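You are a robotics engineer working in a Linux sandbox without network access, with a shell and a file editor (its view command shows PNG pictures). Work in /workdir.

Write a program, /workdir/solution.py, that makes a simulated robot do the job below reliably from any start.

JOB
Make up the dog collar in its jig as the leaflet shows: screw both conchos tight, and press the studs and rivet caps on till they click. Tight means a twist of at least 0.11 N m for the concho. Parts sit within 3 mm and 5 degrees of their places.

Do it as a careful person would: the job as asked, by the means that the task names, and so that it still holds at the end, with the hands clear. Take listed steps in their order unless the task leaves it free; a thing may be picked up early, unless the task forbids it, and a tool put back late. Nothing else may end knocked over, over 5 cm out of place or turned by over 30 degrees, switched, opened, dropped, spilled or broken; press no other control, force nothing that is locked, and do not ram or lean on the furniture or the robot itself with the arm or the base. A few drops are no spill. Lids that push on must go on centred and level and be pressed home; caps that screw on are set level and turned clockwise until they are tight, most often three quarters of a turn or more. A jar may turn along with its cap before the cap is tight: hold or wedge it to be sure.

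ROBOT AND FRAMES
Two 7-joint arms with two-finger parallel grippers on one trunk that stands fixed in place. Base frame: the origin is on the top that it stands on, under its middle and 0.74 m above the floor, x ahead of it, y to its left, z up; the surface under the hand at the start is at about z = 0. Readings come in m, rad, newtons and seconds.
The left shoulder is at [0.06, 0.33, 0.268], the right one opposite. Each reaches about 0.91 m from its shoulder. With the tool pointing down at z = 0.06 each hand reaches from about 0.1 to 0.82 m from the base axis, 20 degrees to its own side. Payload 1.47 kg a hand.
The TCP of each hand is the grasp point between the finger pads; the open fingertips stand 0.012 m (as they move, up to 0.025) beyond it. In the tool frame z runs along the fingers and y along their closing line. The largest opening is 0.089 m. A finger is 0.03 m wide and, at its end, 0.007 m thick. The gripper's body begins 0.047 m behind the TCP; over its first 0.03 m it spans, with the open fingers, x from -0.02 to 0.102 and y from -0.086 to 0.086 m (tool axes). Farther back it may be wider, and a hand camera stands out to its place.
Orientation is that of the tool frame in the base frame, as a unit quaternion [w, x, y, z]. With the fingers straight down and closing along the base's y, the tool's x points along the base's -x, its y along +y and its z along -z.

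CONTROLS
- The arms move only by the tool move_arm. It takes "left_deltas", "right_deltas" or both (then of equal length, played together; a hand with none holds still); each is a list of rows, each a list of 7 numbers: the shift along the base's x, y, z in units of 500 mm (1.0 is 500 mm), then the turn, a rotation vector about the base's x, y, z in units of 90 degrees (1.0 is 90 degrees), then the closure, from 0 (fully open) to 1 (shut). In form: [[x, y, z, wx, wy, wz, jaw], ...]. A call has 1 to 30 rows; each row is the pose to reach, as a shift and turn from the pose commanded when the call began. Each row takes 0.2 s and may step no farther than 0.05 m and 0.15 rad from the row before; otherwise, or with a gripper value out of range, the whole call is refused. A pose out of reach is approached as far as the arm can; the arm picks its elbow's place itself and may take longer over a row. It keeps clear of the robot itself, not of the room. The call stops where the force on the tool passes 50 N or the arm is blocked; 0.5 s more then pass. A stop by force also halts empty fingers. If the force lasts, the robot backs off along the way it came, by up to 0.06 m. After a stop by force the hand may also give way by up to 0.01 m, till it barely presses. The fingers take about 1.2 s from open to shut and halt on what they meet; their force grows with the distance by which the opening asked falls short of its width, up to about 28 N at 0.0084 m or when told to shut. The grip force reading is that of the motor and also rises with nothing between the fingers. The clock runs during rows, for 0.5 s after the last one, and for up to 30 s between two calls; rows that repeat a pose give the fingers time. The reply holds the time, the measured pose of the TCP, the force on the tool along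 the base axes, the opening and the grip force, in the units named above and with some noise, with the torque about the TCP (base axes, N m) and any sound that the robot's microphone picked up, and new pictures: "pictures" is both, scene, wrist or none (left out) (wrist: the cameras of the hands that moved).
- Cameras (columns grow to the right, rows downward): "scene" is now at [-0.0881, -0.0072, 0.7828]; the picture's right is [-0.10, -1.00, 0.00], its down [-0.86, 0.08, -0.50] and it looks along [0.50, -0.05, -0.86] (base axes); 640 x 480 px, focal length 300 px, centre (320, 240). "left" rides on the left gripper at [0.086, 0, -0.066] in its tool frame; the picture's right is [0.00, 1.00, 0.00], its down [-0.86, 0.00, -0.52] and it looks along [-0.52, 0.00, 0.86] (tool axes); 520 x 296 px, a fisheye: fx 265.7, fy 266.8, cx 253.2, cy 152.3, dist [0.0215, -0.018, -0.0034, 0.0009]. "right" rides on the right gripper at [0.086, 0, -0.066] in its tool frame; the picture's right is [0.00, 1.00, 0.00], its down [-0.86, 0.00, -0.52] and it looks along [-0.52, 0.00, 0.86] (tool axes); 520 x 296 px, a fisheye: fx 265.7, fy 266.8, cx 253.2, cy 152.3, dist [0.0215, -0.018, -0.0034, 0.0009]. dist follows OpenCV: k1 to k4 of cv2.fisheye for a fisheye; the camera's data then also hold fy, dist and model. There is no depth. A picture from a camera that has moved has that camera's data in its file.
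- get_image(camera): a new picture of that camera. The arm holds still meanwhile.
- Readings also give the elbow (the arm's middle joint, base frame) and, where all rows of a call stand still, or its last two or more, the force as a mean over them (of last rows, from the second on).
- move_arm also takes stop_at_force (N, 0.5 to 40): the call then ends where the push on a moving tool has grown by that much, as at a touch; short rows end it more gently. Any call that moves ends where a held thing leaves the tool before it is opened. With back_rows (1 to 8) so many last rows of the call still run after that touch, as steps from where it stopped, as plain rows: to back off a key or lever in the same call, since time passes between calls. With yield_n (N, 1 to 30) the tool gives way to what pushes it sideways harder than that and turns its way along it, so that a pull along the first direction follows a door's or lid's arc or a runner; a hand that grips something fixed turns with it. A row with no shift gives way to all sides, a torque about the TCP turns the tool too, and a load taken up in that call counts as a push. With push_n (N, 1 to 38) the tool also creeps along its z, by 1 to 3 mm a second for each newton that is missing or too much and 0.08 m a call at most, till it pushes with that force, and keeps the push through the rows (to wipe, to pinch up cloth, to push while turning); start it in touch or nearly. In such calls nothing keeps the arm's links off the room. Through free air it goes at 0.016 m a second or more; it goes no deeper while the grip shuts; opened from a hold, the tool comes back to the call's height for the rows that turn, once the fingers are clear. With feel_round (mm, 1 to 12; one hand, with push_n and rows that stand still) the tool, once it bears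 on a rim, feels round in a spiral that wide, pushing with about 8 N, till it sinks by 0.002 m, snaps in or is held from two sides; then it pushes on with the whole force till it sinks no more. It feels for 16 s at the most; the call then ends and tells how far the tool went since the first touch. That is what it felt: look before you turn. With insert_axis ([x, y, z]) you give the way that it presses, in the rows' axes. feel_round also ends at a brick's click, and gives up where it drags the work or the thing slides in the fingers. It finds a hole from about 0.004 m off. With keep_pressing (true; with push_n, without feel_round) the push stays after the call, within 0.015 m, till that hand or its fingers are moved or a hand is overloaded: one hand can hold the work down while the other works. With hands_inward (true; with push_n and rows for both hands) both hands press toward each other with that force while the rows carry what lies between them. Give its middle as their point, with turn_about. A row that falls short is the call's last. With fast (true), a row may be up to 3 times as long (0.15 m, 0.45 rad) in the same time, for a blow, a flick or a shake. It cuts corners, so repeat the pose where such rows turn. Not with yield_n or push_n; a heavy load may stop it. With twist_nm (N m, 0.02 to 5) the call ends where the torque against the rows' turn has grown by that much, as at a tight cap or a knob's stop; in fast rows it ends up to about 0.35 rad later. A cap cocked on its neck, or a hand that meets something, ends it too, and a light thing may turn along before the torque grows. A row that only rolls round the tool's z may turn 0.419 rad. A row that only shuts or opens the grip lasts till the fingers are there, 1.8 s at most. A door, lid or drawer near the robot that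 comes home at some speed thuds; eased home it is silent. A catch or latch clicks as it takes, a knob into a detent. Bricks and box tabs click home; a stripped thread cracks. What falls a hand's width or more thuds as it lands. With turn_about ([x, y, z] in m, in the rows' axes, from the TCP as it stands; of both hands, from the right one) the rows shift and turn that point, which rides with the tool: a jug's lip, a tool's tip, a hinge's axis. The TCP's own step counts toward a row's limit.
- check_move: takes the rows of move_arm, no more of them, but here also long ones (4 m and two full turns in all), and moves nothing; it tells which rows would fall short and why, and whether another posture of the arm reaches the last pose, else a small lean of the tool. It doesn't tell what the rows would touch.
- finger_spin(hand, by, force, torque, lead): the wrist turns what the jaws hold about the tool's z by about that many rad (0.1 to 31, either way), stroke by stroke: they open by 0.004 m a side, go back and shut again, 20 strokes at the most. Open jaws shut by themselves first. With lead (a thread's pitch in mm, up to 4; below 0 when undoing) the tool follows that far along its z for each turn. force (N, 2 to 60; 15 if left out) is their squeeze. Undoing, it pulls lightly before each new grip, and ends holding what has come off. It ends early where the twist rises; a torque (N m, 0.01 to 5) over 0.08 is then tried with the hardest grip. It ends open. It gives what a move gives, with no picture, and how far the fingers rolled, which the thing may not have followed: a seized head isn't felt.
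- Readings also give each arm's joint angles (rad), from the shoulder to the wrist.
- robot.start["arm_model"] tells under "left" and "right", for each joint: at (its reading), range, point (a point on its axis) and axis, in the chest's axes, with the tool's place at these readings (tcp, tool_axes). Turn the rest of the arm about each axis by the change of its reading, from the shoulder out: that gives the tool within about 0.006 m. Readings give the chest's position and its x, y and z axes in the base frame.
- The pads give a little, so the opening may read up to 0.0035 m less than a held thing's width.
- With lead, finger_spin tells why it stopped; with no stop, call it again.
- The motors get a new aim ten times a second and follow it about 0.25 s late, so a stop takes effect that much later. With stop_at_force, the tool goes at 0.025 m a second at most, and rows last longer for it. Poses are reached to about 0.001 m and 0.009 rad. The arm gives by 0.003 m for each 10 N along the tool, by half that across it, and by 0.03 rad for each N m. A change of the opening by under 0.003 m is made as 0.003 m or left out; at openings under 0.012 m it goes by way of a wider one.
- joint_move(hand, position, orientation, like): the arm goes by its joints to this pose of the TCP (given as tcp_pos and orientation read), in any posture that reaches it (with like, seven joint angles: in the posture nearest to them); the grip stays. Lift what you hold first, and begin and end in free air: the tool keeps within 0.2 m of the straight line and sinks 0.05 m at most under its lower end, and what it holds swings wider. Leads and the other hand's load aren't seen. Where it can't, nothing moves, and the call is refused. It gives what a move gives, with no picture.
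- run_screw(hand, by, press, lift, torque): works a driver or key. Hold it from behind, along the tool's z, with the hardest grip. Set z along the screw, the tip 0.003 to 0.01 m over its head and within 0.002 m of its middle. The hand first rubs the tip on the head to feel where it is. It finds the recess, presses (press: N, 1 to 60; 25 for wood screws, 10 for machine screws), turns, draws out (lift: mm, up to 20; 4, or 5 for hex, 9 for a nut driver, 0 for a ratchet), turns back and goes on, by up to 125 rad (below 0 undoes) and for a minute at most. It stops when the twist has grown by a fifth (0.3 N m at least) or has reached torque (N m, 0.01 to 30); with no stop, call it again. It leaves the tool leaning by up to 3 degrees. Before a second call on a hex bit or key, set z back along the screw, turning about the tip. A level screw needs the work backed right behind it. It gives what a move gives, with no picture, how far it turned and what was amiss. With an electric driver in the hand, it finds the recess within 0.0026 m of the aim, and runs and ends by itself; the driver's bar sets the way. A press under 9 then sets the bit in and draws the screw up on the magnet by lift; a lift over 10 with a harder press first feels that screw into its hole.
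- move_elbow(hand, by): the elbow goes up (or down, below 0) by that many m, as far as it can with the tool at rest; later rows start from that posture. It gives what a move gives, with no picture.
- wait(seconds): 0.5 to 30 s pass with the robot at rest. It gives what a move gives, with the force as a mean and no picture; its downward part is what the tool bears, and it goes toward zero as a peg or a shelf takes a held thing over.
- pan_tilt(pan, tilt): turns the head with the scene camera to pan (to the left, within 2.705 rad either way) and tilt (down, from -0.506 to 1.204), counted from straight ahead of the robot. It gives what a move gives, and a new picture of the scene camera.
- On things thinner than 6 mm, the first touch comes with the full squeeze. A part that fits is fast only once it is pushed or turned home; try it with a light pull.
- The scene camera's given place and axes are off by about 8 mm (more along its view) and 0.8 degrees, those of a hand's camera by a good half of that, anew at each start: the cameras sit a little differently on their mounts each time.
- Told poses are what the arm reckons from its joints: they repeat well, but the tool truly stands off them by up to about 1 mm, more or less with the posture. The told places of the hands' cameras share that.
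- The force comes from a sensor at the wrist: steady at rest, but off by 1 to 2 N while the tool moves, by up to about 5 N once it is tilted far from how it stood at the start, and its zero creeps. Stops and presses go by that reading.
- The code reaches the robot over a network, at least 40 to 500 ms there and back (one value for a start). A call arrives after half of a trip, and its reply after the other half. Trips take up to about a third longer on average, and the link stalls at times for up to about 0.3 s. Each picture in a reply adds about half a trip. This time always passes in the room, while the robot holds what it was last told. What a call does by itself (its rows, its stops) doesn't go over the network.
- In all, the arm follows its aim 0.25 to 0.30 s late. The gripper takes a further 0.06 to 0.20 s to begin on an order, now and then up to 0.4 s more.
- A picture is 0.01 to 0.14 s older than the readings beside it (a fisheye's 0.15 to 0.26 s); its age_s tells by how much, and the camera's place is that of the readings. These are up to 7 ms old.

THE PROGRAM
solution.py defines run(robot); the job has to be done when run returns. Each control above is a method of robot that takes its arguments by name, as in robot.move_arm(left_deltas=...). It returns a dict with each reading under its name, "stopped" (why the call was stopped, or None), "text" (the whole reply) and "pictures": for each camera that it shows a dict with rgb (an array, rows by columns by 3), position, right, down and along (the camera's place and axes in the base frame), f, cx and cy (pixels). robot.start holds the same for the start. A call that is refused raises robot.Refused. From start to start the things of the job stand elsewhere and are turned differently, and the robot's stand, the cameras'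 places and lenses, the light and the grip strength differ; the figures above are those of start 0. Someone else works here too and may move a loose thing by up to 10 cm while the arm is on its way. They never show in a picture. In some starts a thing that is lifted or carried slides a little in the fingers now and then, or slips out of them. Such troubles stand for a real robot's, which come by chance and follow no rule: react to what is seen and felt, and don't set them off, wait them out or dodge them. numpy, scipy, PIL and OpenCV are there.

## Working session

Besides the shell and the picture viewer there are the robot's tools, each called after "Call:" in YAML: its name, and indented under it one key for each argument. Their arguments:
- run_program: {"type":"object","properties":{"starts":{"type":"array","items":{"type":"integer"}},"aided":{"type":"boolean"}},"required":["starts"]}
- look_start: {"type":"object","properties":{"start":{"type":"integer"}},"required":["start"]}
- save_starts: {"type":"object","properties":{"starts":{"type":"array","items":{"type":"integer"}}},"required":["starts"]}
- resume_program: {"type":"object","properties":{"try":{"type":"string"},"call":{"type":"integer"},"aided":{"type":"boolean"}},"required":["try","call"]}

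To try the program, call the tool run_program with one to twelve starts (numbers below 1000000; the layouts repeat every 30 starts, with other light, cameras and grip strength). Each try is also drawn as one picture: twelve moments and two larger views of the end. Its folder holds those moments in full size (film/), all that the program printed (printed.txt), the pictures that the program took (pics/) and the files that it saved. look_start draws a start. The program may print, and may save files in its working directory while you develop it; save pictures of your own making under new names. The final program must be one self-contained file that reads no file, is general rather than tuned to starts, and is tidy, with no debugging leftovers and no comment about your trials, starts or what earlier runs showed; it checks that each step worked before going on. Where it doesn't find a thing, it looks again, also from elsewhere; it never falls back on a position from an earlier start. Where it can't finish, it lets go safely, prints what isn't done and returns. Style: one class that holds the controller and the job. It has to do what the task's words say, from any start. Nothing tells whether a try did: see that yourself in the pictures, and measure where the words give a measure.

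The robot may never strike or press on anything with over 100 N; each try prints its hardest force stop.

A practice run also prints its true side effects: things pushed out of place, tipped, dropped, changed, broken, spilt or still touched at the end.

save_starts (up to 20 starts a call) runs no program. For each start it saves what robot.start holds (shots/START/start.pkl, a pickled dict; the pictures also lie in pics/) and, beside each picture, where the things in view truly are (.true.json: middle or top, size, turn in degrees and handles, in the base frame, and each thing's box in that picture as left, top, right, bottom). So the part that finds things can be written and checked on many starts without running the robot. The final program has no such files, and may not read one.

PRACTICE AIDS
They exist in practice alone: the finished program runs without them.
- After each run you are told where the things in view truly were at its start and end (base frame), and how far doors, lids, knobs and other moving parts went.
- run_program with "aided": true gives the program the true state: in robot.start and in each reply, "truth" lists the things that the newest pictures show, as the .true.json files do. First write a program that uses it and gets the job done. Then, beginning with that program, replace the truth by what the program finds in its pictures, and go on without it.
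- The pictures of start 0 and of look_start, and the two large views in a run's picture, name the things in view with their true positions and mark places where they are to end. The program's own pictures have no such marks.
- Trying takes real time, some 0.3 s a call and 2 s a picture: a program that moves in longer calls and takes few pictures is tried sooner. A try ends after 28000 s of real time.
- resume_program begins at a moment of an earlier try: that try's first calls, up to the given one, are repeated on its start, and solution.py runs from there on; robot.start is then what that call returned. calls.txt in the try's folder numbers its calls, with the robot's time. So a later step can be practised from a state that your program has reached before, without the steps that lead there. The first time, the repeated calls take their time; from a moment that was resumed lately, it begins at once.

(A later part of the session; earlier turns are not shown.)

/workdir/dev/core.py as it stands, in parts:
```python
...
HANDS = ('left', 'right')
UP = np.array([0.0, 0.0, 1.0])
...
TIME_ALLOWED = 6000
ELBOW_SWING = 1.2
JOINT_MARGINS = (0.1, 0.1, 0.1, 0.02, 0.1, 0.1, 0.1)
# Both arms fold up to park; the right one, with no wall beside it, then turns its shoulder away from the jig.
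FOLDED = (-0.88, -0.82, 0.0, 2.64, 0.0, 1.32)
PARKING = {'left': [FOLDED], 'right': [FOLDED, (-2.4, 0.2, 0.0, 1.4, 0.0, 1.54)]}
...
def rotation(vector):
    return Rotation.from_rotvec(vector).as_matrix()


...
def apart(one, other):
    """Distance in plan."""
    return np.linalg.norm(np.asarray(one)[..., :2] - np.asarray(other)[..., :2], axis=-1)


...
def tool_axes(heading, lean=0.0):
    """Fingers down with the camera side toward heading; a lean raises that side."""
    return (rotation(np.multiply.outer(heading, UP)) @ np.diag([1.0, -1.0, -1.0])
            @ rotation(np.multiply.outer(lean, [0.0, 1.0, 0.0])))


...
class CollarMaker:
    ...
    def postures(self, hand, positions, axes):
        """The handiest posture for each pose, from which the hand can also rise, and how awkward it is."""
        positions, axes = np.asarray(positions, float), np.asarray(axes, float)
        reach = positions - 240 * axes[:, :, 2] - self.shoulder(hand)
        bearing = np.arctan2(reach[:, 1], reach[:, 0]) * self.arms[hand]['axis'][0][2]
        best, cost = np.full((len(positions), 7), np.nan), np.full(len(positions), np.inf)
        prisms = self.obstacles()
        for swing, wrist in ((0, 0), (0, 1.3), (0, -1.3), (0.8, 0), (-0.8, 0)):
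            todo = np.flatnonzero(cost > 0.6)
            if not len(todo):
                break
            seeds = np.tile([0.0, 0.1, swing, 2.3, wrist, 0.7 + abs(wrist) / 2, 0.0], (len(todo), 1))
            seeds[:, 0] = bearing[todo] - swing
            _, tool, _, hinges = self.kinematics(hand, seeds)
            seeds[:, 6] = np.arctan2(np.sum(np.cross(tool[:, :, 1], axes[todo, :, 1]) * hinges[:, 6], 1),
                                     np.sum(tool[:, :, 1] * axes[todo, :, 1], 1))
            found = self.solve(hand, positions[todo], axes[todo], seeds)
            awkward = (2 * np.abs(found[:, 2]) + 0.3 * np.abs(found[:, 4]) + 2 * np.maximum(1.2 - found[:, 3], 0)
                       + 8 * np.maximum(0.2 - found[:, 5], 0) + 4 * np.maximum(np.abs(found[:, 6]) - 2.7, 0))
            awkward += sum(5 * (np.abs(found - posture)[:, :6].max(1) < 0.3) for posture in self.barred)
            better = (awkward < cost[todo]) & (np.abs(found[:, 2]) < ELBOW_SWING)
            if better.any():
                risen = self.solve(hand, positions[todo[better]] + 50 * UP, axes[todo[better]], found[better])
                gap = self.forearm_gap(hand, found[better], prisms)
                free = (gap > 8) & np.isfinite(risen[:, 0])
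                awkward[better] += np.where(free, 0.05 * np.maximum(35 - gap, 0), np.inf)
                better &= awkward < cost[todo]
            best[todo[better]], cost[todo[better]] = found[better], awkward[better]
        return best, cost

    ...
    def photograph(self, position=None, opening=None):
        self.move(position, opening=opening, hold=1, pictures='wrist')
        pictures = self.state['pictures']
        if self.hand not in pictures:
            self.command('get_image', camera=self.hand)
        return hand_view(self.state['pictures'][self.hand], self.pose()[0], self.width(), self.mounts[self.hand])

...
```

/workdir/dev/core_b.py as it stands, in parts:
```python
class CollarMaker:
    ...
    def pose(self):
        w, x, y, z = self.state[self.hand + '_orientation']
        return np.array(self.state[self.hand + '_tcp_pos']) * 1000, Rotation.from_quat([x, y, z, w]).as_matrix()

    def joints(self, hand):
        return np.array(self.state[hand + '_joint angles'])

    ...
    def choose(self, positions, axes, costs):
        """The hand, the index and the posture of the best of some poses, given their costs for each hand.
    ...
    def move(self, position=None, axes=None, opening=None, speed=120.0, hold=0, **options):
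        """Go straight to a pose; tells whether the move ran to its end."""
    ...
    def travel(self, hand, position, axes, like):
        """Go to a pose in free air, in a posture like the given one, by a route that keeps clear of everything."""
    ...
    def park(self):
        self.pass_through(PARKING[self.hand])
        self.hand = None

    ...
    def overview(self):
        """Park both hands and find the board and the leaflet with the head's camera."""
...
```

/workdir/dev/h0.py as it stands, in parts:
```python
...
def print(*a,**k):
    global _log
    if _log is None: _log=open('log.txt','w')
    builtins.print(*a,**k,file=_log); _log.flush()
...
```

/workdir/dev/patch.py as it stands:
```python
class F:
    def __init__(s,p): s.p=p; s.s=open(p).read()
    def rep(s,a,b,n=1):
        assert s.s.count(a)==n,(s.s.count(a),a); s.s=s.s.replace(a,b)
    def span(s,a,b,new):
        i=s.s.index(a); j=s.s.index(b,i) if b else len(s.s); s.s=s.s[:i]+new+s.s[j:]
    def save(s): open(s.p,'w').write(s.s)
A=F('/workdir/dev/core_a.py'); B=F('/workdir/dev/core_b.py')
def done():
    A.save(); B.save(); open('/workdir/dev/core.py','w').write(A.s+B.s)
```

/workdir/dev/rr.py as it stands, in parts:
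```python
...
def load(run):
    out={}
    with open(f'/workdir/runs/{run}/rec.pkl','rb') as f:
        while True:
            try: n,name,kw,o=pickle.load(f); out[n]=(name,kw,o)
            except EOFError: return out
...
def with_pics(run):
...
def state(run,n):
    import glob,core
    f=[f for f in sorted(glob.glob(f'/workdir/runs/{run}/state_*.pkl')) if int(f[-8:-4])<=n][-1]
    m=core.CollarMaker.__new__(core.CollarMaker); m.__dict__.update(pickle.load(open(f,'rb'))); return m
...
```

```bash
cd /workdir; dev/py - <<'E'
import pickle,numpy as np
L=pickle.load(open('layouts.pkl','rb'))
for t in L[3]:
    c=np.array(t['centre'])*1000
    if c[1]<-330: print(t['name'],c.round(),t['tilt'],t['yaw'],(np.array(t['size'])*1000).round())
print()
# all small parts near the bases
for n in range(30):
    for t in L[n]:
        c=np.array(t['centre'])*1000
        if t['name'] in('rivet cap','concho','cone stud'):
            dr=np.hypot(c[0]-60,c[1]+330); dl=np.hypot(c[0]-60,c[1]-330)
            if min(dr,dl)<250: print(n,t['name'],c.round(),t['tilt'],t['yaw'],round(dr),round(dl))
E
grep -n 'tab\|SETBACK\|GAVE' runs/021_start123/log.txt | cut -c1-200 | head -50
```

```text
concho [ 395. -405.    7.] 0 -67.0 [25. 25. 14.]
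cone stud [ 224. -450.    7.] 90 -114.0 [14. 14. 18.]

1 concho [ 266. -314.   19.] 0 -10.0 207 676
1 cone stud [ 258. -257.   19.] 90 -89.0 211 619
1 cone stud [ 279. -377.   19.] 90 65.0 224 740
1 cone stud [ 220. -375.   19.] 90 -162.0 166 723
2 concho [ 270. -368.   19.] 0 -93.0 213 729
2 cone stud [213. 267.  19.] 90 -79.0 616 165
2 cone stud [ 267. -331.   19.] 90 25.0 207 693
3 cone stud [ 271. -257.   19.] 90 -179.0 223 624
3 cone stud [ 224. -450.    7.] 90 -114.0 203 797
4 cone stud [265. 336.   6.] 118 145.0 697 205
7 cone stud [277. 241.   7.] 90 159.0 611 235
7 cone stud [ 248. -452.    7.] 90 -179.0 224 804
9 cone stud [294. 253.  19.] 90 39.0 628 246
9 cone stud [ 260. -314.   19.] 90 -85.0 201 674
9 cone stud [ 298. -306.   19.] 90 159.0 239 679
10 cone stud [291. 243.   6.] 118 107.0 618 247
13 cone stud [234. 221.  19.] 90 105.0 578 205
13 cone stud [ 298. -368.   19.] 90 93.0 241 737
15 cone stud [ 258. -358.   19.] 90 1.0 200 716
17 concho [ 300. -347.   12.] 32 105.0 241 718
17 cone stud [251. 346.   6.] 118 96.0 702 192
18 cone stud [ 288. -270.   21.] 0 90.0 236 642
18 cone stud [ 259. -279.   19.] 90 -15.0 205 641
19 cone stud [288. 290.  21.] 0 90.0 661 231
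19 cone stud [ 243. -275.   19.] 90 58.0 191 632
20 cone stud [ 296. -360.   19.] 90 -81.0 238 729
22 cone stud [ 290. -410.   19.] 90 -13.0 244 775
23 concho [ 309. -346.   19.] 0 -152.0 250 720
23 cone stud [268. 281.   7.] 101 38.0 645 214
24 cone stud [ 290. -324.   19.] 90 9.0 230 693
25 cone stud [286. 288.   7.] 90 -111.0 658 230
25 cone stud [ 284. -301.   19.] 90 -111.0 226 670
25 cone stud [ 234. -382.   19.] 90 -156.0 182 733
26 concho [ 293. -355.   19.] 0 -157.0 234 724
26 cone stud [ 243. -404.    7.] 90 114.0 197 756
26 cone stud [ 305. -304.   19.] 90 -55.0 246 680
27 concho [ 267. -372.    7.] 164 -112.0 211 732
109:!! SETBACK 257 fasten take_part take_part move command the part slipped out of the fingers
121:== 289 t=742 cpu=140 lay tab
125: let go 301 at [361.2 193.8  76.2] lean -0 tab F [0.2, -0.4, -0.1]
126:!! SETBACK 301 lay seat_flat travel swing command the part slipped out of the fingers
127:== 302 t=762 cpu=140 lay tab
132:!! SETBACK 318 lay find_flat find_flat the tab is not to be seen
133:== 318 t=788 cpu=144 lay tab
135: found 322 tab [374.4 202.7  20.8] [-179.2    0.3  -17.1] TRUE  [381. 204.  31.] tilt 32 yaw -90.0 err [ -6.6  -1.3 -10.2] seat [210.3 134.1  24. ]
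136:!! SETBACK 322 lay take_flat plan_flat choose no hand can get there
137:== 322 t=795 cpu=144 lay tab
139: found 326 tab [373.8 203.8  18.8] [-179.9   -0.5  -20.4] TRUE  [381. 204.  31.] tilt 32 yaw -90.0 err [ -7.2  -0.2 -12.2] seat [210.3 134.1  24. ]
140:!! SETBACK 326 lay take_flat plan_flat choose no hand can get there
141:== 326 t=803 cpu=145 lay tab
143: found 330 tab [374.6 203.8  17.4] [-180.7   -0.2  -20.9] TRUE  [381. 204.  31.] tilt 32 yaw -90.0 err [ -6.4  -0.2 -13.6] seat [210.3 134.1  24. ]
144:!! SETBACK 330 lay take_flat plan_flat choose no hand can get there
145:== 330 t=809 cpu=145 lay tab
147: found 334 tab [375.4 203.9  21.8] [-180.3   -0.9  -20.4] TRUE  [381. 204.  31.] tilt 32 yaw -90.0 err [-5.6 -0.1 -9.2] seat [210.3 134.1  24. ]
148:!! SETBACK 334 lay take_flat plan_flat choose no hand can get there
149:!! GAVE UP tab
152:!! SETBACK 340 fasten take_part take_part plan_part choose no hand can get there
215:!! SETBACK 552 fasten take_part take_part plan_part choose no hand can get there
218:!! SETBACK 559 fasten take_part take_part plan_part choose no hand can get there
222:!! SETBACK 566 fasten nudge nudge choose no hand can get there
225:!! SETBACK 573 fasten take_part take_part plan_part choose no hand can get there
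228:!! SETBACK 581 fasten take_part take_part plan_part choose no hand can get there
263:!! SETBACK 705 fasten the stud on post 10 is not fast
270:!! SETBACK 720 fasten set_down travel swing command the part slipped out of the fingers
```

```bash
cd /workdir; dev/py - <<'E'
from rr import *
from core import *
R=with_pics('021_start123'); m=state('021_start123',340)
print([(s.centre.round()) for s in m.spools], m.board)
ims=[]
for n in (336,337,338,339,340,319,320,321,322,298):
    if n in R and R[n][2].get('pictures'):
        p=list(R[n][2]['pictures'].values())[0]; im=cv2.imread(p['file']); cv2.putText(im,str(n),(5,20),0,0.6,(0,255,255),2); ims.append(im)
print(len(ims)); ims=ims[:6]; ims+=[ims[0]*0]*(6-len(ims))
cv2.imwrite('out.png',cv2.resize(np.vstack([np.hstack(ims[:3]),np.hstack(ims[3:6])]),None,fx=1.2,fy=1.2))
E
dev/lg 021_start123 100 135 220
```

```text
[array([ 180., -480.,   22.]), array([ 250., -480.,   22.]), array([ 320., -480.,   22.])] [280.5 -53.8  -0.    0.    0.    0. ]
5
 examined 230 <concho [394.6 -405. 7.1] tilt 0 az 147 q 0.77 d 0.25> TRUE concho [395. -405. 7.] tilt 0 yaw -67.0 err [-0.4 0. 0.1]
 closed 236 right aim [394.5 -404.9 26.4] at [395.3 -405.2 26.4] x [-0.05, -1.0, 0.0] width 24.8 for 25.0
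 holds [-0.2 0. 19.3] [0.0, 0.0, -1.0] direct False margin 9.0
 let go 241 at [375.5 -78.5 38.4] lean 0 <concho [375.5 -78.3 20. ] tilt 0 az 90 q 0.77 d 0.25> F [-0.6, -0.2, 0.5]
== 242 t=554 cpu=130 fasten concho on post 8
 examined 248 <concho [375.3 -78.3 19. ] tilt 0 az -30 q 0.77 d 0.32> TRUE concho [375. -78. 19.] tilt 0 yaw -64.0 err [0.3 -0.3 0. ]
 closed 255 left aim [375.6 -77.8 38.3] at [375.4 -78.1 38.7] x [-0.25, -0.97, 0.0] width 24.8 for 25.0
 . 256 move_arm [375.6 -78.1 78.4] [0.1, -0.1, 0.4] stopped in row 3 (left hand): the held thing left the tool; the commanded pose is now the measured one
 let go 257 at [375.6 -78.1 78.4] lean 0 <concho [375.6 -77.8 20. ] tilt 0 az -7 q 0.77 d 0.32> F [0.1, 0.2, 0.3]
!! SETBACK 257 fasten take_part take_part move command the part slipped out of the fingers
== 258 t=585 cpu=134 fasten concho on post 8
 examined 264 <concho [383.2 -79.8 19. ] tilt 0 az 128 q 0.84 d 0.29> TRUE concho [383. -80. 19.] tilt 0 yaw -62.0 err [0.2 0.2 0. ]
 closed 270 left aim [383.4 -79.9 38.3] at [383.1 -80.1 38.4] x [0.99, -0.12, 0.0] width 24.8 for 25.0
 holds [0.3 0. 19.4] [0.0, 0.0, -1.0] direct True margin 9.0
 gauged 276 0.6
 felt 278 True calls 2 aim [210.6 -138.3 50.5] at [210.3 -138.4 51.7] entered<53.5 grip [-0.4 0. 20. ]
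 let go 279 at [210.3 -138.4 51.7] lean -0 <concho [210.2 -137.9 24.5] tilt 0 az -18 q 0.84 d 0.29> F [0.1, 0.0, 0.5]
 . 283 finger_spin [209.6 -138.7 51.8] [0.1, 0.2, 0.4] fingers rolled: 13.998 | strokes: 6
 . 287 finger_spin [210.4 -138.5 52.8] [0.3, 0.2, 0.6] fingers rolled: 11.048 | strokes: 7 | stopped: the twist at the wrist rose to the torque asked for
== 289 t=742 cpu=140 lay tab
 closed 297 right aim [361. 193.5 43.8] at [361.3 193.3 44. ] x [-0.0, 1.0, 0.0] width 21.8 for 22.0
 . 300 joint_move [361.2 193.8 76.2] [0.4, -0.1, -0.2] stopped (right hand): the held thing left the tool; the commanded pose is now the measured one
 let go 301 at [361.2 193.8 76.2] lean -0 tab F [0.2, -0.4, -0.1]
!! SETBACK 301 lay seat_flat travel swing command the part slipped out of the fingers
== 302 t=762 cpu=140 lay tab
!! SETBACK 318 lay find_flat find_flat the tab is not to be seen
== 318 t=788 cpu=144 lay tab
 found 322 tab [374.4 202.7 20.8] [-179.2 0.3 -17.1] TRUE [381. 204. 31.] tilt 32 yaw -90.0 err [-6.6 -1.3 -10.2] seat [210.3 134.1 24. ]
```

View /workdir/dev/out.png

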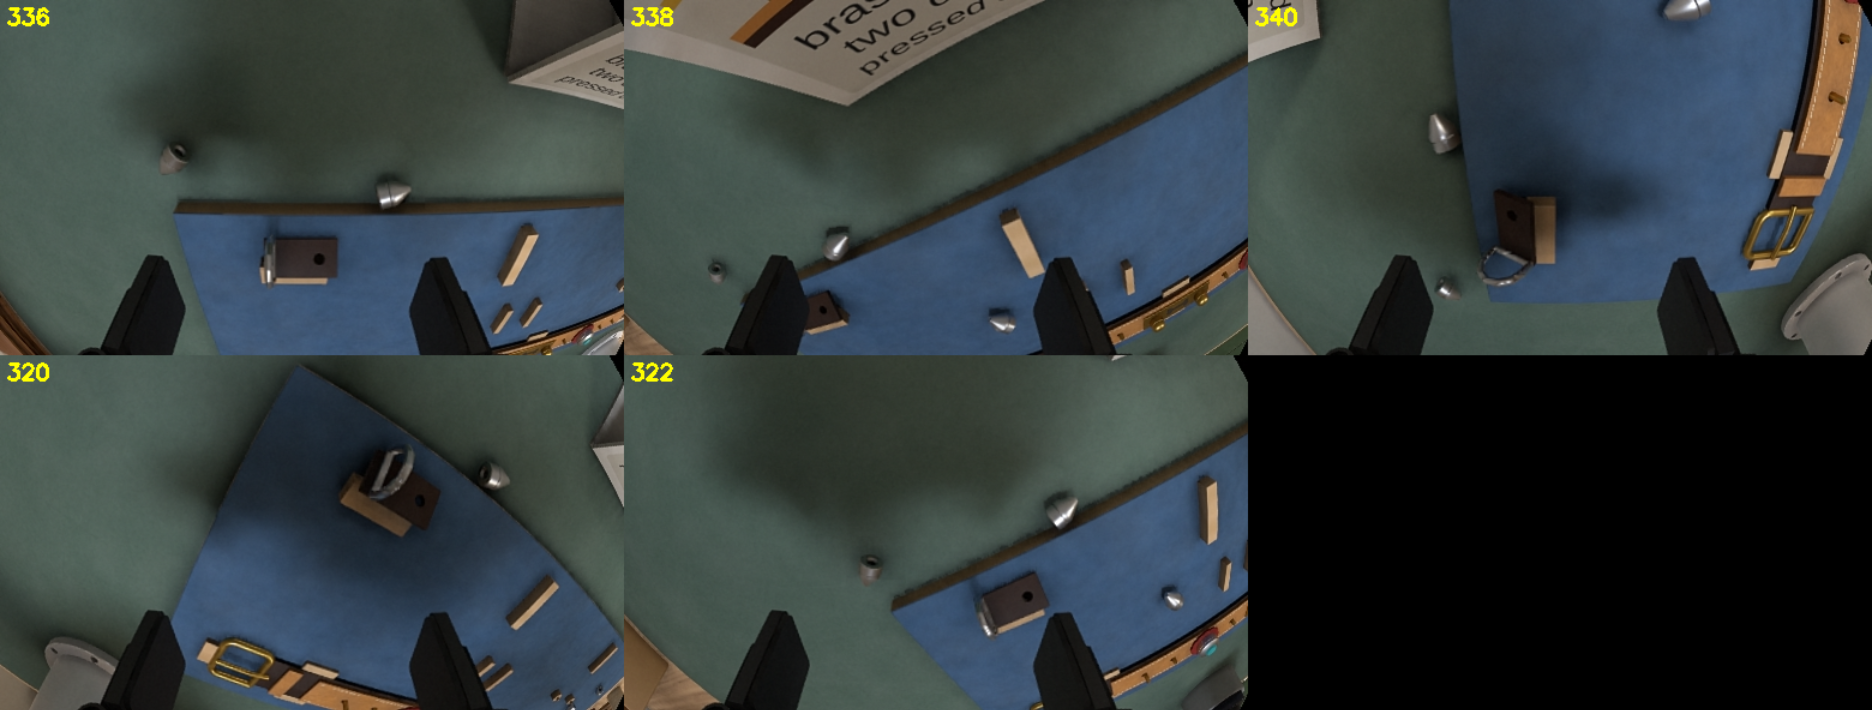

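```bash
cd /workdir; for d in runs/01[2-9]* runs/02[01]*; do n=$(grep -c '^ closed' $d/log.txt); s=$(grep -c 'left the tool' $d/log.txt); t=$(grep -c 'slipped' $d/log.txt); [ $n -gt 3 ] && echo -n "$(basename $d):$n/$s/$t "; done; echo; grep -h -B3 -A5 'left the tool' runs/019_start87/log.txt runs/021_start135/log.txt runs/021_start147/log.txt runs/020*/log.txt | grep -v '^    fit\|^ register' | sed -E 's/ +/ /g' | cut -c1-170 | head -80
```

```text
014_start18:56/0/0 014_start9:37/0/0 015_start18:5/0/0 015_start19:6/0/0 016_start72:8/0/0 016_start77:21/1/1 016_start83:23/2/2 016_start89:29/0/0 019_start102:24/0/0 019_start107:23/0/0 019_start60:26/0/0 019_start68:22/0/0 019_start71:25/0/0 019_start76:22/0/0 019_start87:26/2/2 019_start88:25/0/0 020_start122:27/0/0 020_start125:22/0/0 021_start121:22/0/0 021_start123:25/3/3 021_start124:23/0/0 021_start126:24/0/0 021_start127:42/0/0 021_start130:24/0/0 021_start133:41/0/0 021_start134:23/0/0 021_start135:26/1/1 021_start139:21/0/0 021_start147:27/1/1 021_start152:25/0/0 
 examined 564 <stud [344.9 0.8 21.2] tilt 2 az -57 q 0.36 d 0.22> TRUE stud [344. 1. 21.] tilt 0 yaw -43.0 err [ 0.9 -0.2 0.2]
 closed 570 right aim [345.3 0.9 38.6] at [345.8 0.8 38.4] x [0.98, -0.21, 0.0] width 13.7 for 13.6
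 holds [-0.5 0. 17.2] [0.0, 0.0, -1.0] direct True margin 9.0
 . 572 joint_move [314.8 -52.4 83.9] [0.5, -1.5, -1.7] stopped (right hand): the held thing left the tool; the commanded pose is now the measured one
 let go 573 at [314.8 -52.4 83.9] lean 0 <stud [314.5 -52.1 20. ] tilt 0 az -175 q 0.36 d 0.22> F [0.5, -1.3, -0.4]
!! SETBACK 573 fasten put_on travel swing command the part slipped out of the fingers
== 574 t=1255 cpu=166 fasten stud on post 9
 examined 582 <stud [341.9 -44.4 17.6] tilt 119 az -40 q 0.48 d 0.45> TRUE stud [341. -44. 18.] tilt 119 yaw -177.0 err [ 0.9 -0.4 -0.4]
 closed 588 right aim [347.6 -49. 40.6] at [347.6 -49. 41. ] x [0.76, -0.63, -0.17] width 13.7 for 13.6
--
== 614 t=1328 cpu=175 fasten stud on post 9
 examined 621 <stud [390.2 -36.7 21.1] tilt 1 az -82 q 0.35 d 0.22> TRUE stud [390. -36. 21.] tilt 0 yaw -113.0 err [ 0.2 -0.7 0.1]
 closed 627 right aim [390.5 -36.5 38.5] at [391.1 -36.5 38.3] x [0.6, 0.8, 0.0] width 14.0 for 13.6
 . 628 move_arm [390.9 -36.4 78.3] [0.9, -0.8, -0.6] stopped in row 3 (right hand): the held thing left the tool; the commanded pose is now the measured one
 let go 629 at [390.9 -36.4 78.3] lean -0 <stud [390.7 -36.7 20. ] tilt 0 az 26 q 0.35 d 0.22> F [0.8, -0.9, -0.6]
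!! SETBACK 629 fasten take_part take_part move command the part slipped out of the fingers
== 630 t=1354 cpu=177 fasten stud on post 9
 examined 636 <stud [390.1 -37.7 21.1] tilt 1 az -92 q 0.39 d 0.24> TRUE stud [390. -38. 21.] tilt 0 yaw -116.0 err [0.1 0.3 0.1]
 closed 642 right aim [390.1 -37.9 38.5] at [390.4 -37.8 38.8] x [-0.29, -0.96, 0.0] width 14.0 for 13.6
--
 examined 540 <stud [350.1 -52.3 21.1] tilt 0 az 128 q 0.43 d 0.17> TRUE stud [349. -52. 21.] tilt 0 yaw -108.0 err [ 1.1 -0.3 0.1]
 closed 546 left aim [350.3 -51.8 38.4] at [350.6 -52.4 38.5] x [-0.92, -0.39, 0.0] width 14.0 for 13.6
 holds [ 0.1 0. 17.4] [0.0, 0.0, -1.0] direct True margin 9.0
 . 548 joint_move [288. -80.3 77.3] [-2.7, -1.2, 0.8] stopped (left hand): the held thing left the tool; the commanded pose is now the measured one
 let go 549 at [288. -80.3 77.3] lean 0 <stud [287.9 -80.4 20. ] tilt 0 az 26 q 0.43 d 0.17> F [-0.5, 0.5, -0.1]
!! SETBACK 549 fasten put_on travel swing command the part slipped out of the fingers
== 550 t=1188 cpu=173 fasten stud on post 7
 examined 558 <stud [311.9 -71.5 21.2] tilt 2 az 71 q 0.42 d 0.22> TRUE stud [311. -72. 21.] tilt 0 yaw -94.0 err [0.9 0.5 0.2]
 closed 564 left aim [311.6 -71.6 38.6] at [311.3 -71.5 38.2] x [1.0, -0.07, 0.0] width 14.0 for 13.6
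--
 examined 477 <stud [414.2 22.2 21.1] tilt 1 az 83 q 0.36 d 0.17> TRUE stud [414. 22. 21.] tilt 0 yaw 60.0 err [0.2 0.2 0.1]
 closed 483 left aim [413.9 23.3 38.5] at [414.2 22.7 38.6] x [0.92, 0.39, 0.0] width 13.9 for 13.6
 holds [-0.1 0. 17.5] [0.0, 0.0, -1.0] direct True margin 9.0
 . 485 joint_move [272.3 58.3 76. ] [-0.5, 1.0, -1.0] stopped (left hand): the held thing left the tool; the commanded pose is now the measured one
 let go 486 at [272.3 58.3 76. ] lean 0 <stud [272.3 58.3 24.5] tilt 0 az -93 q 0.36 d 0.17> F [-0.3, 0.6, 0.2]
!! SETBACK 486 fasten put_on travel swing command the part slipped out of the fingers
== 487 t=1081 cpu=150 fasten stud on post 4
 examined 495 <stud [300.5 63.3 17.6] tilt 119 az 19 q 0.48 d 0.29> TRUE stud [300. 63. 18.] tilt 119 yaw 105.0 err [ 0.5 0.3 -0.4]
 closed 501 left aim [298.5 62.7 42.5] at [298.7 62.6 42.2] x [-0.82, -0.28, 0.5] width 13.7 for 13.6
```

```bash
cd /workdir; dev/py - <<'E'
from rr import *
from core import *
np.set_printoptions(precision=2,suppress=True,linewidth=200)
m=state('021_start123',553); m.barred=[]
p=[p for p in m.parts if p.centre[1]<-430][0]; print(p)
for hand in HANDS:
  for z in (25,45):
    for r in (150,165,180,195,210):
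        if hand=='left' and r!=195: continue
        P=np.array([60+r*0.806,-330-r*0.591,z]); out=[]
        for lean in (0,10,20,30):
            hd=np.radians(np.arange(0,360,30)); out_dir=np.array([0.806,-0.591,0]) if hand=='right' else np.array([-0.2,0.98,0])
            A=rotation(np.cross(UP,out_dir)*np.radians(lean))@tool_axes(hd)
            q,c=m.postures(hand,np.tile(P,(12,1)),A); out.append(f'{np.isfinite(c).sum():2d}/{c.min():.1f}'+(str(q[c.argmin()]) if lean==0 and np.isfinite(c.min()) else ''))
        print(hand,z,r,*out)
E
```

```text
namespace(kind='stud', centre=array([ 223.64, -449.96,    6.84]), axis=array([-0.91,  0.42,  0.  ]), score=np.float64(38.46225885845558), doubt=np.float64(0.4408225067374329), quality=np.float64(0.4860321364000306))
left 25 195  0/inf  0/inf  0/inf  0/inf
left 45 195  0/inf  0/inf  0/inf  0/inf
right 25 150  0/inf  0/inf  0/inf 12/0.4
right 25 165  0/inf  0/inf  1/4.1 12/0.0
right 25 180  0/inf  0/inf 12/0.9 12/0.0
right 25 195  0/inf  0/inf 12/0.4 11/0.0
right 25 210  0/inf  1/3.9 12/0.0 11/0.0
right 45 150  0/inf  0/inf  0/inf 12/0.3
right 45 165  0/inf  0/inf  1/3.9 12/0.0
right 45 180  0/inf  0/inf 12/0.8 12/0.0
right 45 195  0/inf  0/inf 12/0.3 12/0.0
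right 45 210  0/inf  1/3.8 12/0.0 12/0.0
```

```bash
cd /workdir; cat > /tmp/p.py <<'E'
from patch import *
B.rep("""        for swing, wrist in ((0, 0), (0, 1.3), (0, -1.3), (0.8, 0), (-0.8, 0)):
            todo = np.flatnonzero(cost > 0.6)
            if not len(todo):
                break
            seeds = np.tile([0.0, 0.1, swing, 2.3, wrist, 0.7 + abs(wrist) / 2, 0.0], (len(todo), 1))
""","""        for swing, roll, bend in ARM_SEEDS:
            todo = np.flatnonzero(cost > 0.6 if bend > 0 else np.isinf(cost) & (apart(reach, 0 * UP) < 260))
            if not len(todo):
                break
            seeds = np.tile([0.0, 0.1, swing, 2.3, roll, bend, 0.0], (len(todo), 1))
""")
B.rep("8 * np.maximum(0.2 - found[:, 5], 0)","3 * np.clip(1 - found[:, 5] / 0.2, 0, 1)")
A.rep("ELBOW_SWING = 1.2\n","""ELBOW_SWING = 1.2
# Elbow swing, forearm roll and wrist bend from which postures are sought; a wrist bent back reaches nearer the base.
ARM_SEEDS = [(0, 0, 0.7), (0, 1.3, 1.35), (0, -1.3, 1.35), (0.8, 0, 0.7), (-0.8, 0, 0.7), (0, 2.9, -0.7), (0, -2.9, -0.7)]
""")
done()
E
dev/py /tmp/p.py; dev/py - <<'E'
from rr import *
from core import *
np.set_printoptions(precision=2,suppress=True,linewidth=200)
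m=state('021_start123',553); m.barred=[]
for hand in ['right']:
  for z in (25,60):
    for r in (120,140,165,195,210,225,240,255):
        P=np.array([60+r*0.95,-330+r*0.31,z]); out=[]
        hd=np.radians(np.arange(0,360,30)); A=tool_axes(hd)
        q,c=m.postures(hand,np.tile(P,(12,1)),A); print(z,r,f'{np.isfinite(c).sum():2d}/{c.min():.1f}',q[c.argmin()])
E
```

```text
25 120 12/5.5 [ 0.79 -0.18 -0.37  2.96  2.95 -0.36 -1.49]
25 140 12/5.1 [ 0.97 -0.13 -0.56  2.89  2.95 -0.37 -1.51]
25 165 12/6.1 [ 1.51 -0.08 -1.11  2.8   2.95 -0.38  1.62]
25 195 12/5.9 [-0.61  0.09  1.    2.7   2.95 -0.4  -1.54]
25 210 12/5.3 [-0.34  0.11  0.72  2.65  2.95 -0.41 -1.54]
25 225 12/5.0 [-0.18  0.15  0.56  2.6   2.95 -0.43 -1.55]
25 240 12/4.8 [-0.09  0.18  0.47  2.54  2.95 -0.45 -1.55]
25 255 12/4.1 [ 1.02 -0.3  -0.88  2.98 -0.59  0.42 -2.95]
60 120 12/5.2 [ 0.72 -0.35 -0.28  2.94  2.95 -0.54 -1.48]
60 140 12/4.6 [ 0.77 -0.28 -0.35  2.88  2.95 -0.53 -1.5 ]
60 165 12/4.9 [ 0.91 -0.2  -0.5   2.79  2.95 -0.53  1.62]
60 195 12/5.7 [ 1.29 -0.12 -0.9   2.69  2.95 -0.53  1.61]
60 210  0/inf [nan nan nan nan nan nan nan]
60 225  0/inf [nan nan nan nan nan nan nan]
60 240 12/6.0 [-0.68  0.11  1.06  2.53  2.95 -0.56 -1.55]
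60 255 12/3.7 [ 0.91 -0.5  -0.75  2.97 -0.58  0.63 -2.95]
```

```bash
cd /workdir; cat > dev/exp_flip.py <<'E'
m.overview()
def J(): return np.round(m.joints(m.hand),2).tolist()
def go(hand,P,hd):
    P=np.array(P,float); A=tool_axes(np.radians(hd))
    try:
        q=m.choose(P[None],A[None],{hand:0})[2]; t=m.state['time']; n=m.robot.n; m.travel(hand,P,A,q); log('GO',P,hd,np.round(q,2).tolist(),'->',J(),m.robot.n-n,round(m.state['time']-t,1),m.state[hand+'_wrist_force']); return True
    except m.faults as e: log('FAIL',P,hd,e)
go('right',(380,-300,100),0)
for P,hd in (((224,-440,100),30),((224,-440,100),120),((210,-259,100),90),((200,-330,100),0),((200,-330,100),180)):
    if go('right',P,hd):
        for d in ((0,0,-25),(20,0,-25),(0,20,-25),(0,0,0)):
            r=m.move(np.add(P,d),hold=1); log('   mv',r,m.pose()[0]-np.add(P,d),J(),m.state['right_wrist_force'])
        m.robot.pan_tilt(pan=-0.6,tilt=1.1)
    go('right',(380,-300,100),0)
m.park()
go('left',(210,-259,70),0); go('left',(210,-259,70),180); go('left',(210,-259,70),90);go('left',(210,-259,70),-90); m.park()
E
echo '{"bad":14,"time":3000,"exp":"/workdir/dev/exp_flip.py"}' > dev/cfg.json
```

```text
(no output)
```

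Call:
run_program:
  starts: [123]
  aided: true

```text
start 123: the program ran to its end; ended at 124 s after 61 calls; force stops 0; side effects: none; picture: runs/024_start123/film.png
truly, at the start (base frame, m): tan face strap middle [0.363, -0.055, 0.024], turned -90.0 degrees; brass collar plate middle [0.288, 0.02, 0.022], turned -90.0 degrees; red rosette middle [0.288, -0.155, 0.023], turned -90.0 degrees; red rosette middle [0.288, -0.215, 0.023], turned -90.0 degrees; lead ring tab middle [0.361, 0.207, 0.036], turned -90.0 degrees; rivet cap middle [0.461, 0.203, 0.006], turned -157.0 degrees; rivet cap middle [0.413, 0.086, 0.006], turned 100.0 degrees; concho middle [0.439, -0.082, 0.007], turned 102.0 degrees; concho middle [0.395, -0.405, 0.007], turned -67.0 degrees; cone stud middle [0.426, 0.271, 0.007], turned -137.0 degrees; cone stud middle [0.408, 0.155, 0.007], turned -72.0 degrees; cone stud middle [0.305, 0.097, 0.019], turned 32.0 degrees; cone stud middle [0.271, -0.257, 0.019], turned -179.0 degrees; cone stud middle [0.224, -0.45, 0.007], turned -114.0 degrees; cone stud middle [0.319, -0.298, 0.019], turned -122.0 degrees; collar leaflet middle [0.55, -0.109, 0.133], turned -90.0 degrees
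truly, at the end (base frame, m): tan face strap middle [0.363, -0.055, 0.024], turned -90.0 degrees; brass collar plate middle [0.288, 0.02, 0.022], turned -90.0 degrees; red rosette middle [0.288, -0.155, 0.023], turned -90.0 degrees; red rosette middle [0.288, -0.215, 0.023], turned -90.0 degrees; lead ring tab middle [0.361, 0.207, 0.036], turned -90.0 degrees; rivet cap middle [0.461, 0.203, 0.006], turned -157.0 degrees; rivet cap middle [0.413, 0.086, 0.006], turned 100.0 degrees; concho middle [0.439, -0.082, 0.007], turned 102.0 degrees; concho middle [0.395, -0.405, 0.007], turned -67.0 degrees; cone stud middle [0.426, 0.271, 0.007], turned -137.0 degrees; cone stud middle [0.408, 0.155, 0.007], turned -72.0 degrees; cone stud middle [0.305, 0.097, 0.019], turned 32.0 degrees; cone stud middle [0.271, -0.257, 0.019], turned -179.0 degrees; cone stud middle [0.319, -0.298, 0.019], turned -122.0 degrees; folded orange t-shirt middle [0.113, 0.716, 0.029], turned -89.0 degrees; folded orange t-shirt middle [0.13, 0.721, 0.009], turned -91.0 degrees
```

```bash
cd /workdir; cat runs/024_start123/log.txt | cut -c1-230 | sed -E 's/ +/ /g'
```

```text
GO [ 380. -300. 100.] 0 [0.09, -0.28, 0.0, 2.74, -0.0, 0.68, 0.09] -> [0.09, -0.28, 0.01, 2.74, 0.0, 0.68, 0.09] 2 7.7 [0.6, 0.2, -0.1]
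GO [ 224. -440. 100.] 30 [0.07, -0.22, -0.56, 2.65, 2.95, -0.69, 2.28] -> [0.03, -0.22, -0.53, 2.65, 2.96, -0.68, 2.27] 2 5.1 [0.4, -0.1, 0.0]
 mv True [ 0.4 -0.2 0.1] [0.04, -0.13, -0.58, 2.67, 3.01, -0.59, 2.2] [0.1, 0.2, 0.0]
 mv True [ 0.5 -0.1 0.1] [0.07, -0.07, -0.58, 2.61, 3.08, -0.59, 2.16] [0.1, -0.2, 0.1]
 mv True [ 0.2 -0.8 0. ] [0.07, -0.17, -0.51, 2.7, 3.0, -0.59, 2.31] [0.3, -0.2, -0.3]
 mv True [-0.4 0.3 0.3] [0.1, -0.23, -0.6, 2.66, 2.94, -0.69, 2.3] [-0.1, -0.1, -0.1]
GO [ 380. -300. 100.] 0 [0.09, -0.28, 0.0, 2.74, -0.0, 0.68, 0.09] -> [0.08, -0.28, 0.02, 2.74, 0.0, 0.68, 0.09] 2 6.5 [-0.2, -0.1, -0.4]
GO [ 224. -440. 100.] 120 [0.07, -0.22, -0.56, 2.65, 2.95, -0.69, 0.71] -> [0.02, -0.22, -0.53, 2.65, 2.97, -0.68, 0.7] 2 5.1 [0.1, -0.1, 0.1]
 mv True [-0.4 0.1 0.1] [0.04, -0.13, -0.57, 2.67, 3.01, -0.59, 0.63] [0.2, -0.2, 0.1]
 mv True [ 0. -0.1 0.2] [0.06, -0.07, -0.57, 2.61, 3.07, -0.59, 0.6] [0.0, -0.2, -0.2]
 mv True [ 0.4 -0.1 0.2] [0.07, -0.16, -0.5, 2.7, 3.0, -0.59, 0.74] [0.0, -0.1, -0.1]
 mv True [-0.6 -0.4 0.2] [0.11, -0.23, -0.6, 2.65, 2.94, -0.69, 0.73] [0.1, -0.1, -0.2]
GO [ 380. -300. 100.] 0 [0.09, -0.28, 0.0, 2.74, -0.0, 0.68, 0.09] -> [0.08, -0.28, 0.01, 2.74, 0.01, 0.68, 0.09] 2 6.2 [-0.2, 0.2, 0.1]
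GO [ 210. -259. 100.] 90 [0.93, -0.32, -0.38, 2.76, 2.95, -0.69, 2.28] -> [0.86, -0.32, -0.33, 2.76, 2.98, -0.69, 2.24] 1 4.2 [0.2, -0.3, -0.1]
 mv True [-0.1 0.1 0. ] [0.87, -0.23, -0.35, 2.78, 3.0, -0.59, 2.22] [0.1, 0.0, -0.1]
 mv True [-0.1 0.3 -0.2] [0.86, -0.17, -0.41, 2.72, 3.02, -0.58, 2.13] [0.0, 0.1, 0.0]
 mv True [ 0. -0.6 -0.4] [0.9, -0.19, -0.3, 2.74, 3.04, -0.58, 2.26] [0.1, -0.1, 0.1]
 mv True [-0.1 -0.3 -0.5] [0.9, -0.32, -0.36, 2.76, 2.97, -0.69, 2.26] [0.1, 0.1, -0.2]
GO [ 380. -300. 100.] 0 [0.09, -0.28, 0.0, 2.74, -0.0, 0.68, 0.09] -> [0.1, -0.28, -0.01, 2.74, -0.0, 0.68, 0.09] 1 5.4 [-0.1, 0.1, -0.2]
GO [ 200. -330. 100.] 0 [0.42, -0.42, -0.3, 2.84, 2.95, -0.71, -2.85] -> [0.5, -0.44, -0.35, 2.84, 2.92, -0.72, -2.8] 1 4.6 [0.0, -0.2, 0.3]
 mv True [-0.3 0.2 0. ] [0.6, -0.36, -0.44, 2.88, 2.88, -0.61, -2.74] [0.1, -0.3, -0.2]
 mv True [ 0.3 -0.2 0.2] [0.69, -0.29, -0.55, 2.81, 2.87, -0.6, -2.76] [-0.2, 0.0, -0.1]
 mv True [-0.4 -0.2 0.1] [0.83, -0.38, -0.51, 2.88, 2.83, -0.62, -2.53] [0.5, -0.1, 0.1]
 mv True [ 0.7 -0.3 0.1] [0.83, -0.52, -0.57, 2.86, 2.74, -0.77, -2.52] [0.2, 0.2, 0.5]
GO [ 380. -300. 100.] 0 [0.09, -0.28, 0.0, 2.74, -0.0, 0.68, 0.09] -> [0.07, -0.28, 0.02, 2.74, 0.01, 0.68, 0.08] 1 5.5 [0.0, 0.0, 0.1]
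 REFUSED 41 joint_move it found no way there; nothing moved
 REFUSED 43 joint_move it found no way there; nothing moved
 REFUSED 45 joint_move it found no way there; nothing moved
 REFUSED 46 joint_move it found no way there; nothing moved
FAIL [ 200. -330. 100.] 180 no clear route for the right arm
GO [ 380. -300. 100.] 0 [0.09, -0.28, 0.0, 2.74, -0.0, 0.68, 0.09] -> [0.07, -0.28, 0.02, 2.74, 0.01, 0.68, 0.08] 1 1.2 [-0.1, -0.1, -0.1]
GO [ 210. -259. 70.] 0 [1.32, 0.64, -0.0, 1.61, 0.0, 0.89, 1.32] -> [1.3, 0.64, 0.02, 1.61, -0.01, 0.89, 1.33] 2 5.8 [0.5, 0.1, -0.2]
 REFUSED 52 joint_move it found no way there; nothing moved
GO [ 210. -259. 70.] 180 [1.32, 0.64, -0.0, 1.61, 0.0, 0.89, -1.82] -> [1.34, 0.64, -0.02, 1.61, 0.01, 0.9, -1.82] 4 7.0 [0.1, -0.3, 0.1]
GO [ 210. -259. 70.] 90 [1.32, 0.64, 0.0, 1.61, 0.0, 0.89, 2.89] -> [1.33, 0.64, -0.0, 1.61, 0.0, 0.9, 2.89] 2 7.5 [0.3, 0.0, -0.1]
GO [ 210. -259. 70.] -90 [1.32, 0.64, 0.0, 1.61, 0.0, 0.89, -0.25] -> [1.32, 0.64, -0.0, 1.61, 0.0, 0.9, -0.26] 2 5.6 [-0.1, 0.0, 0.2]
END 61 123.7 3.916977399
```

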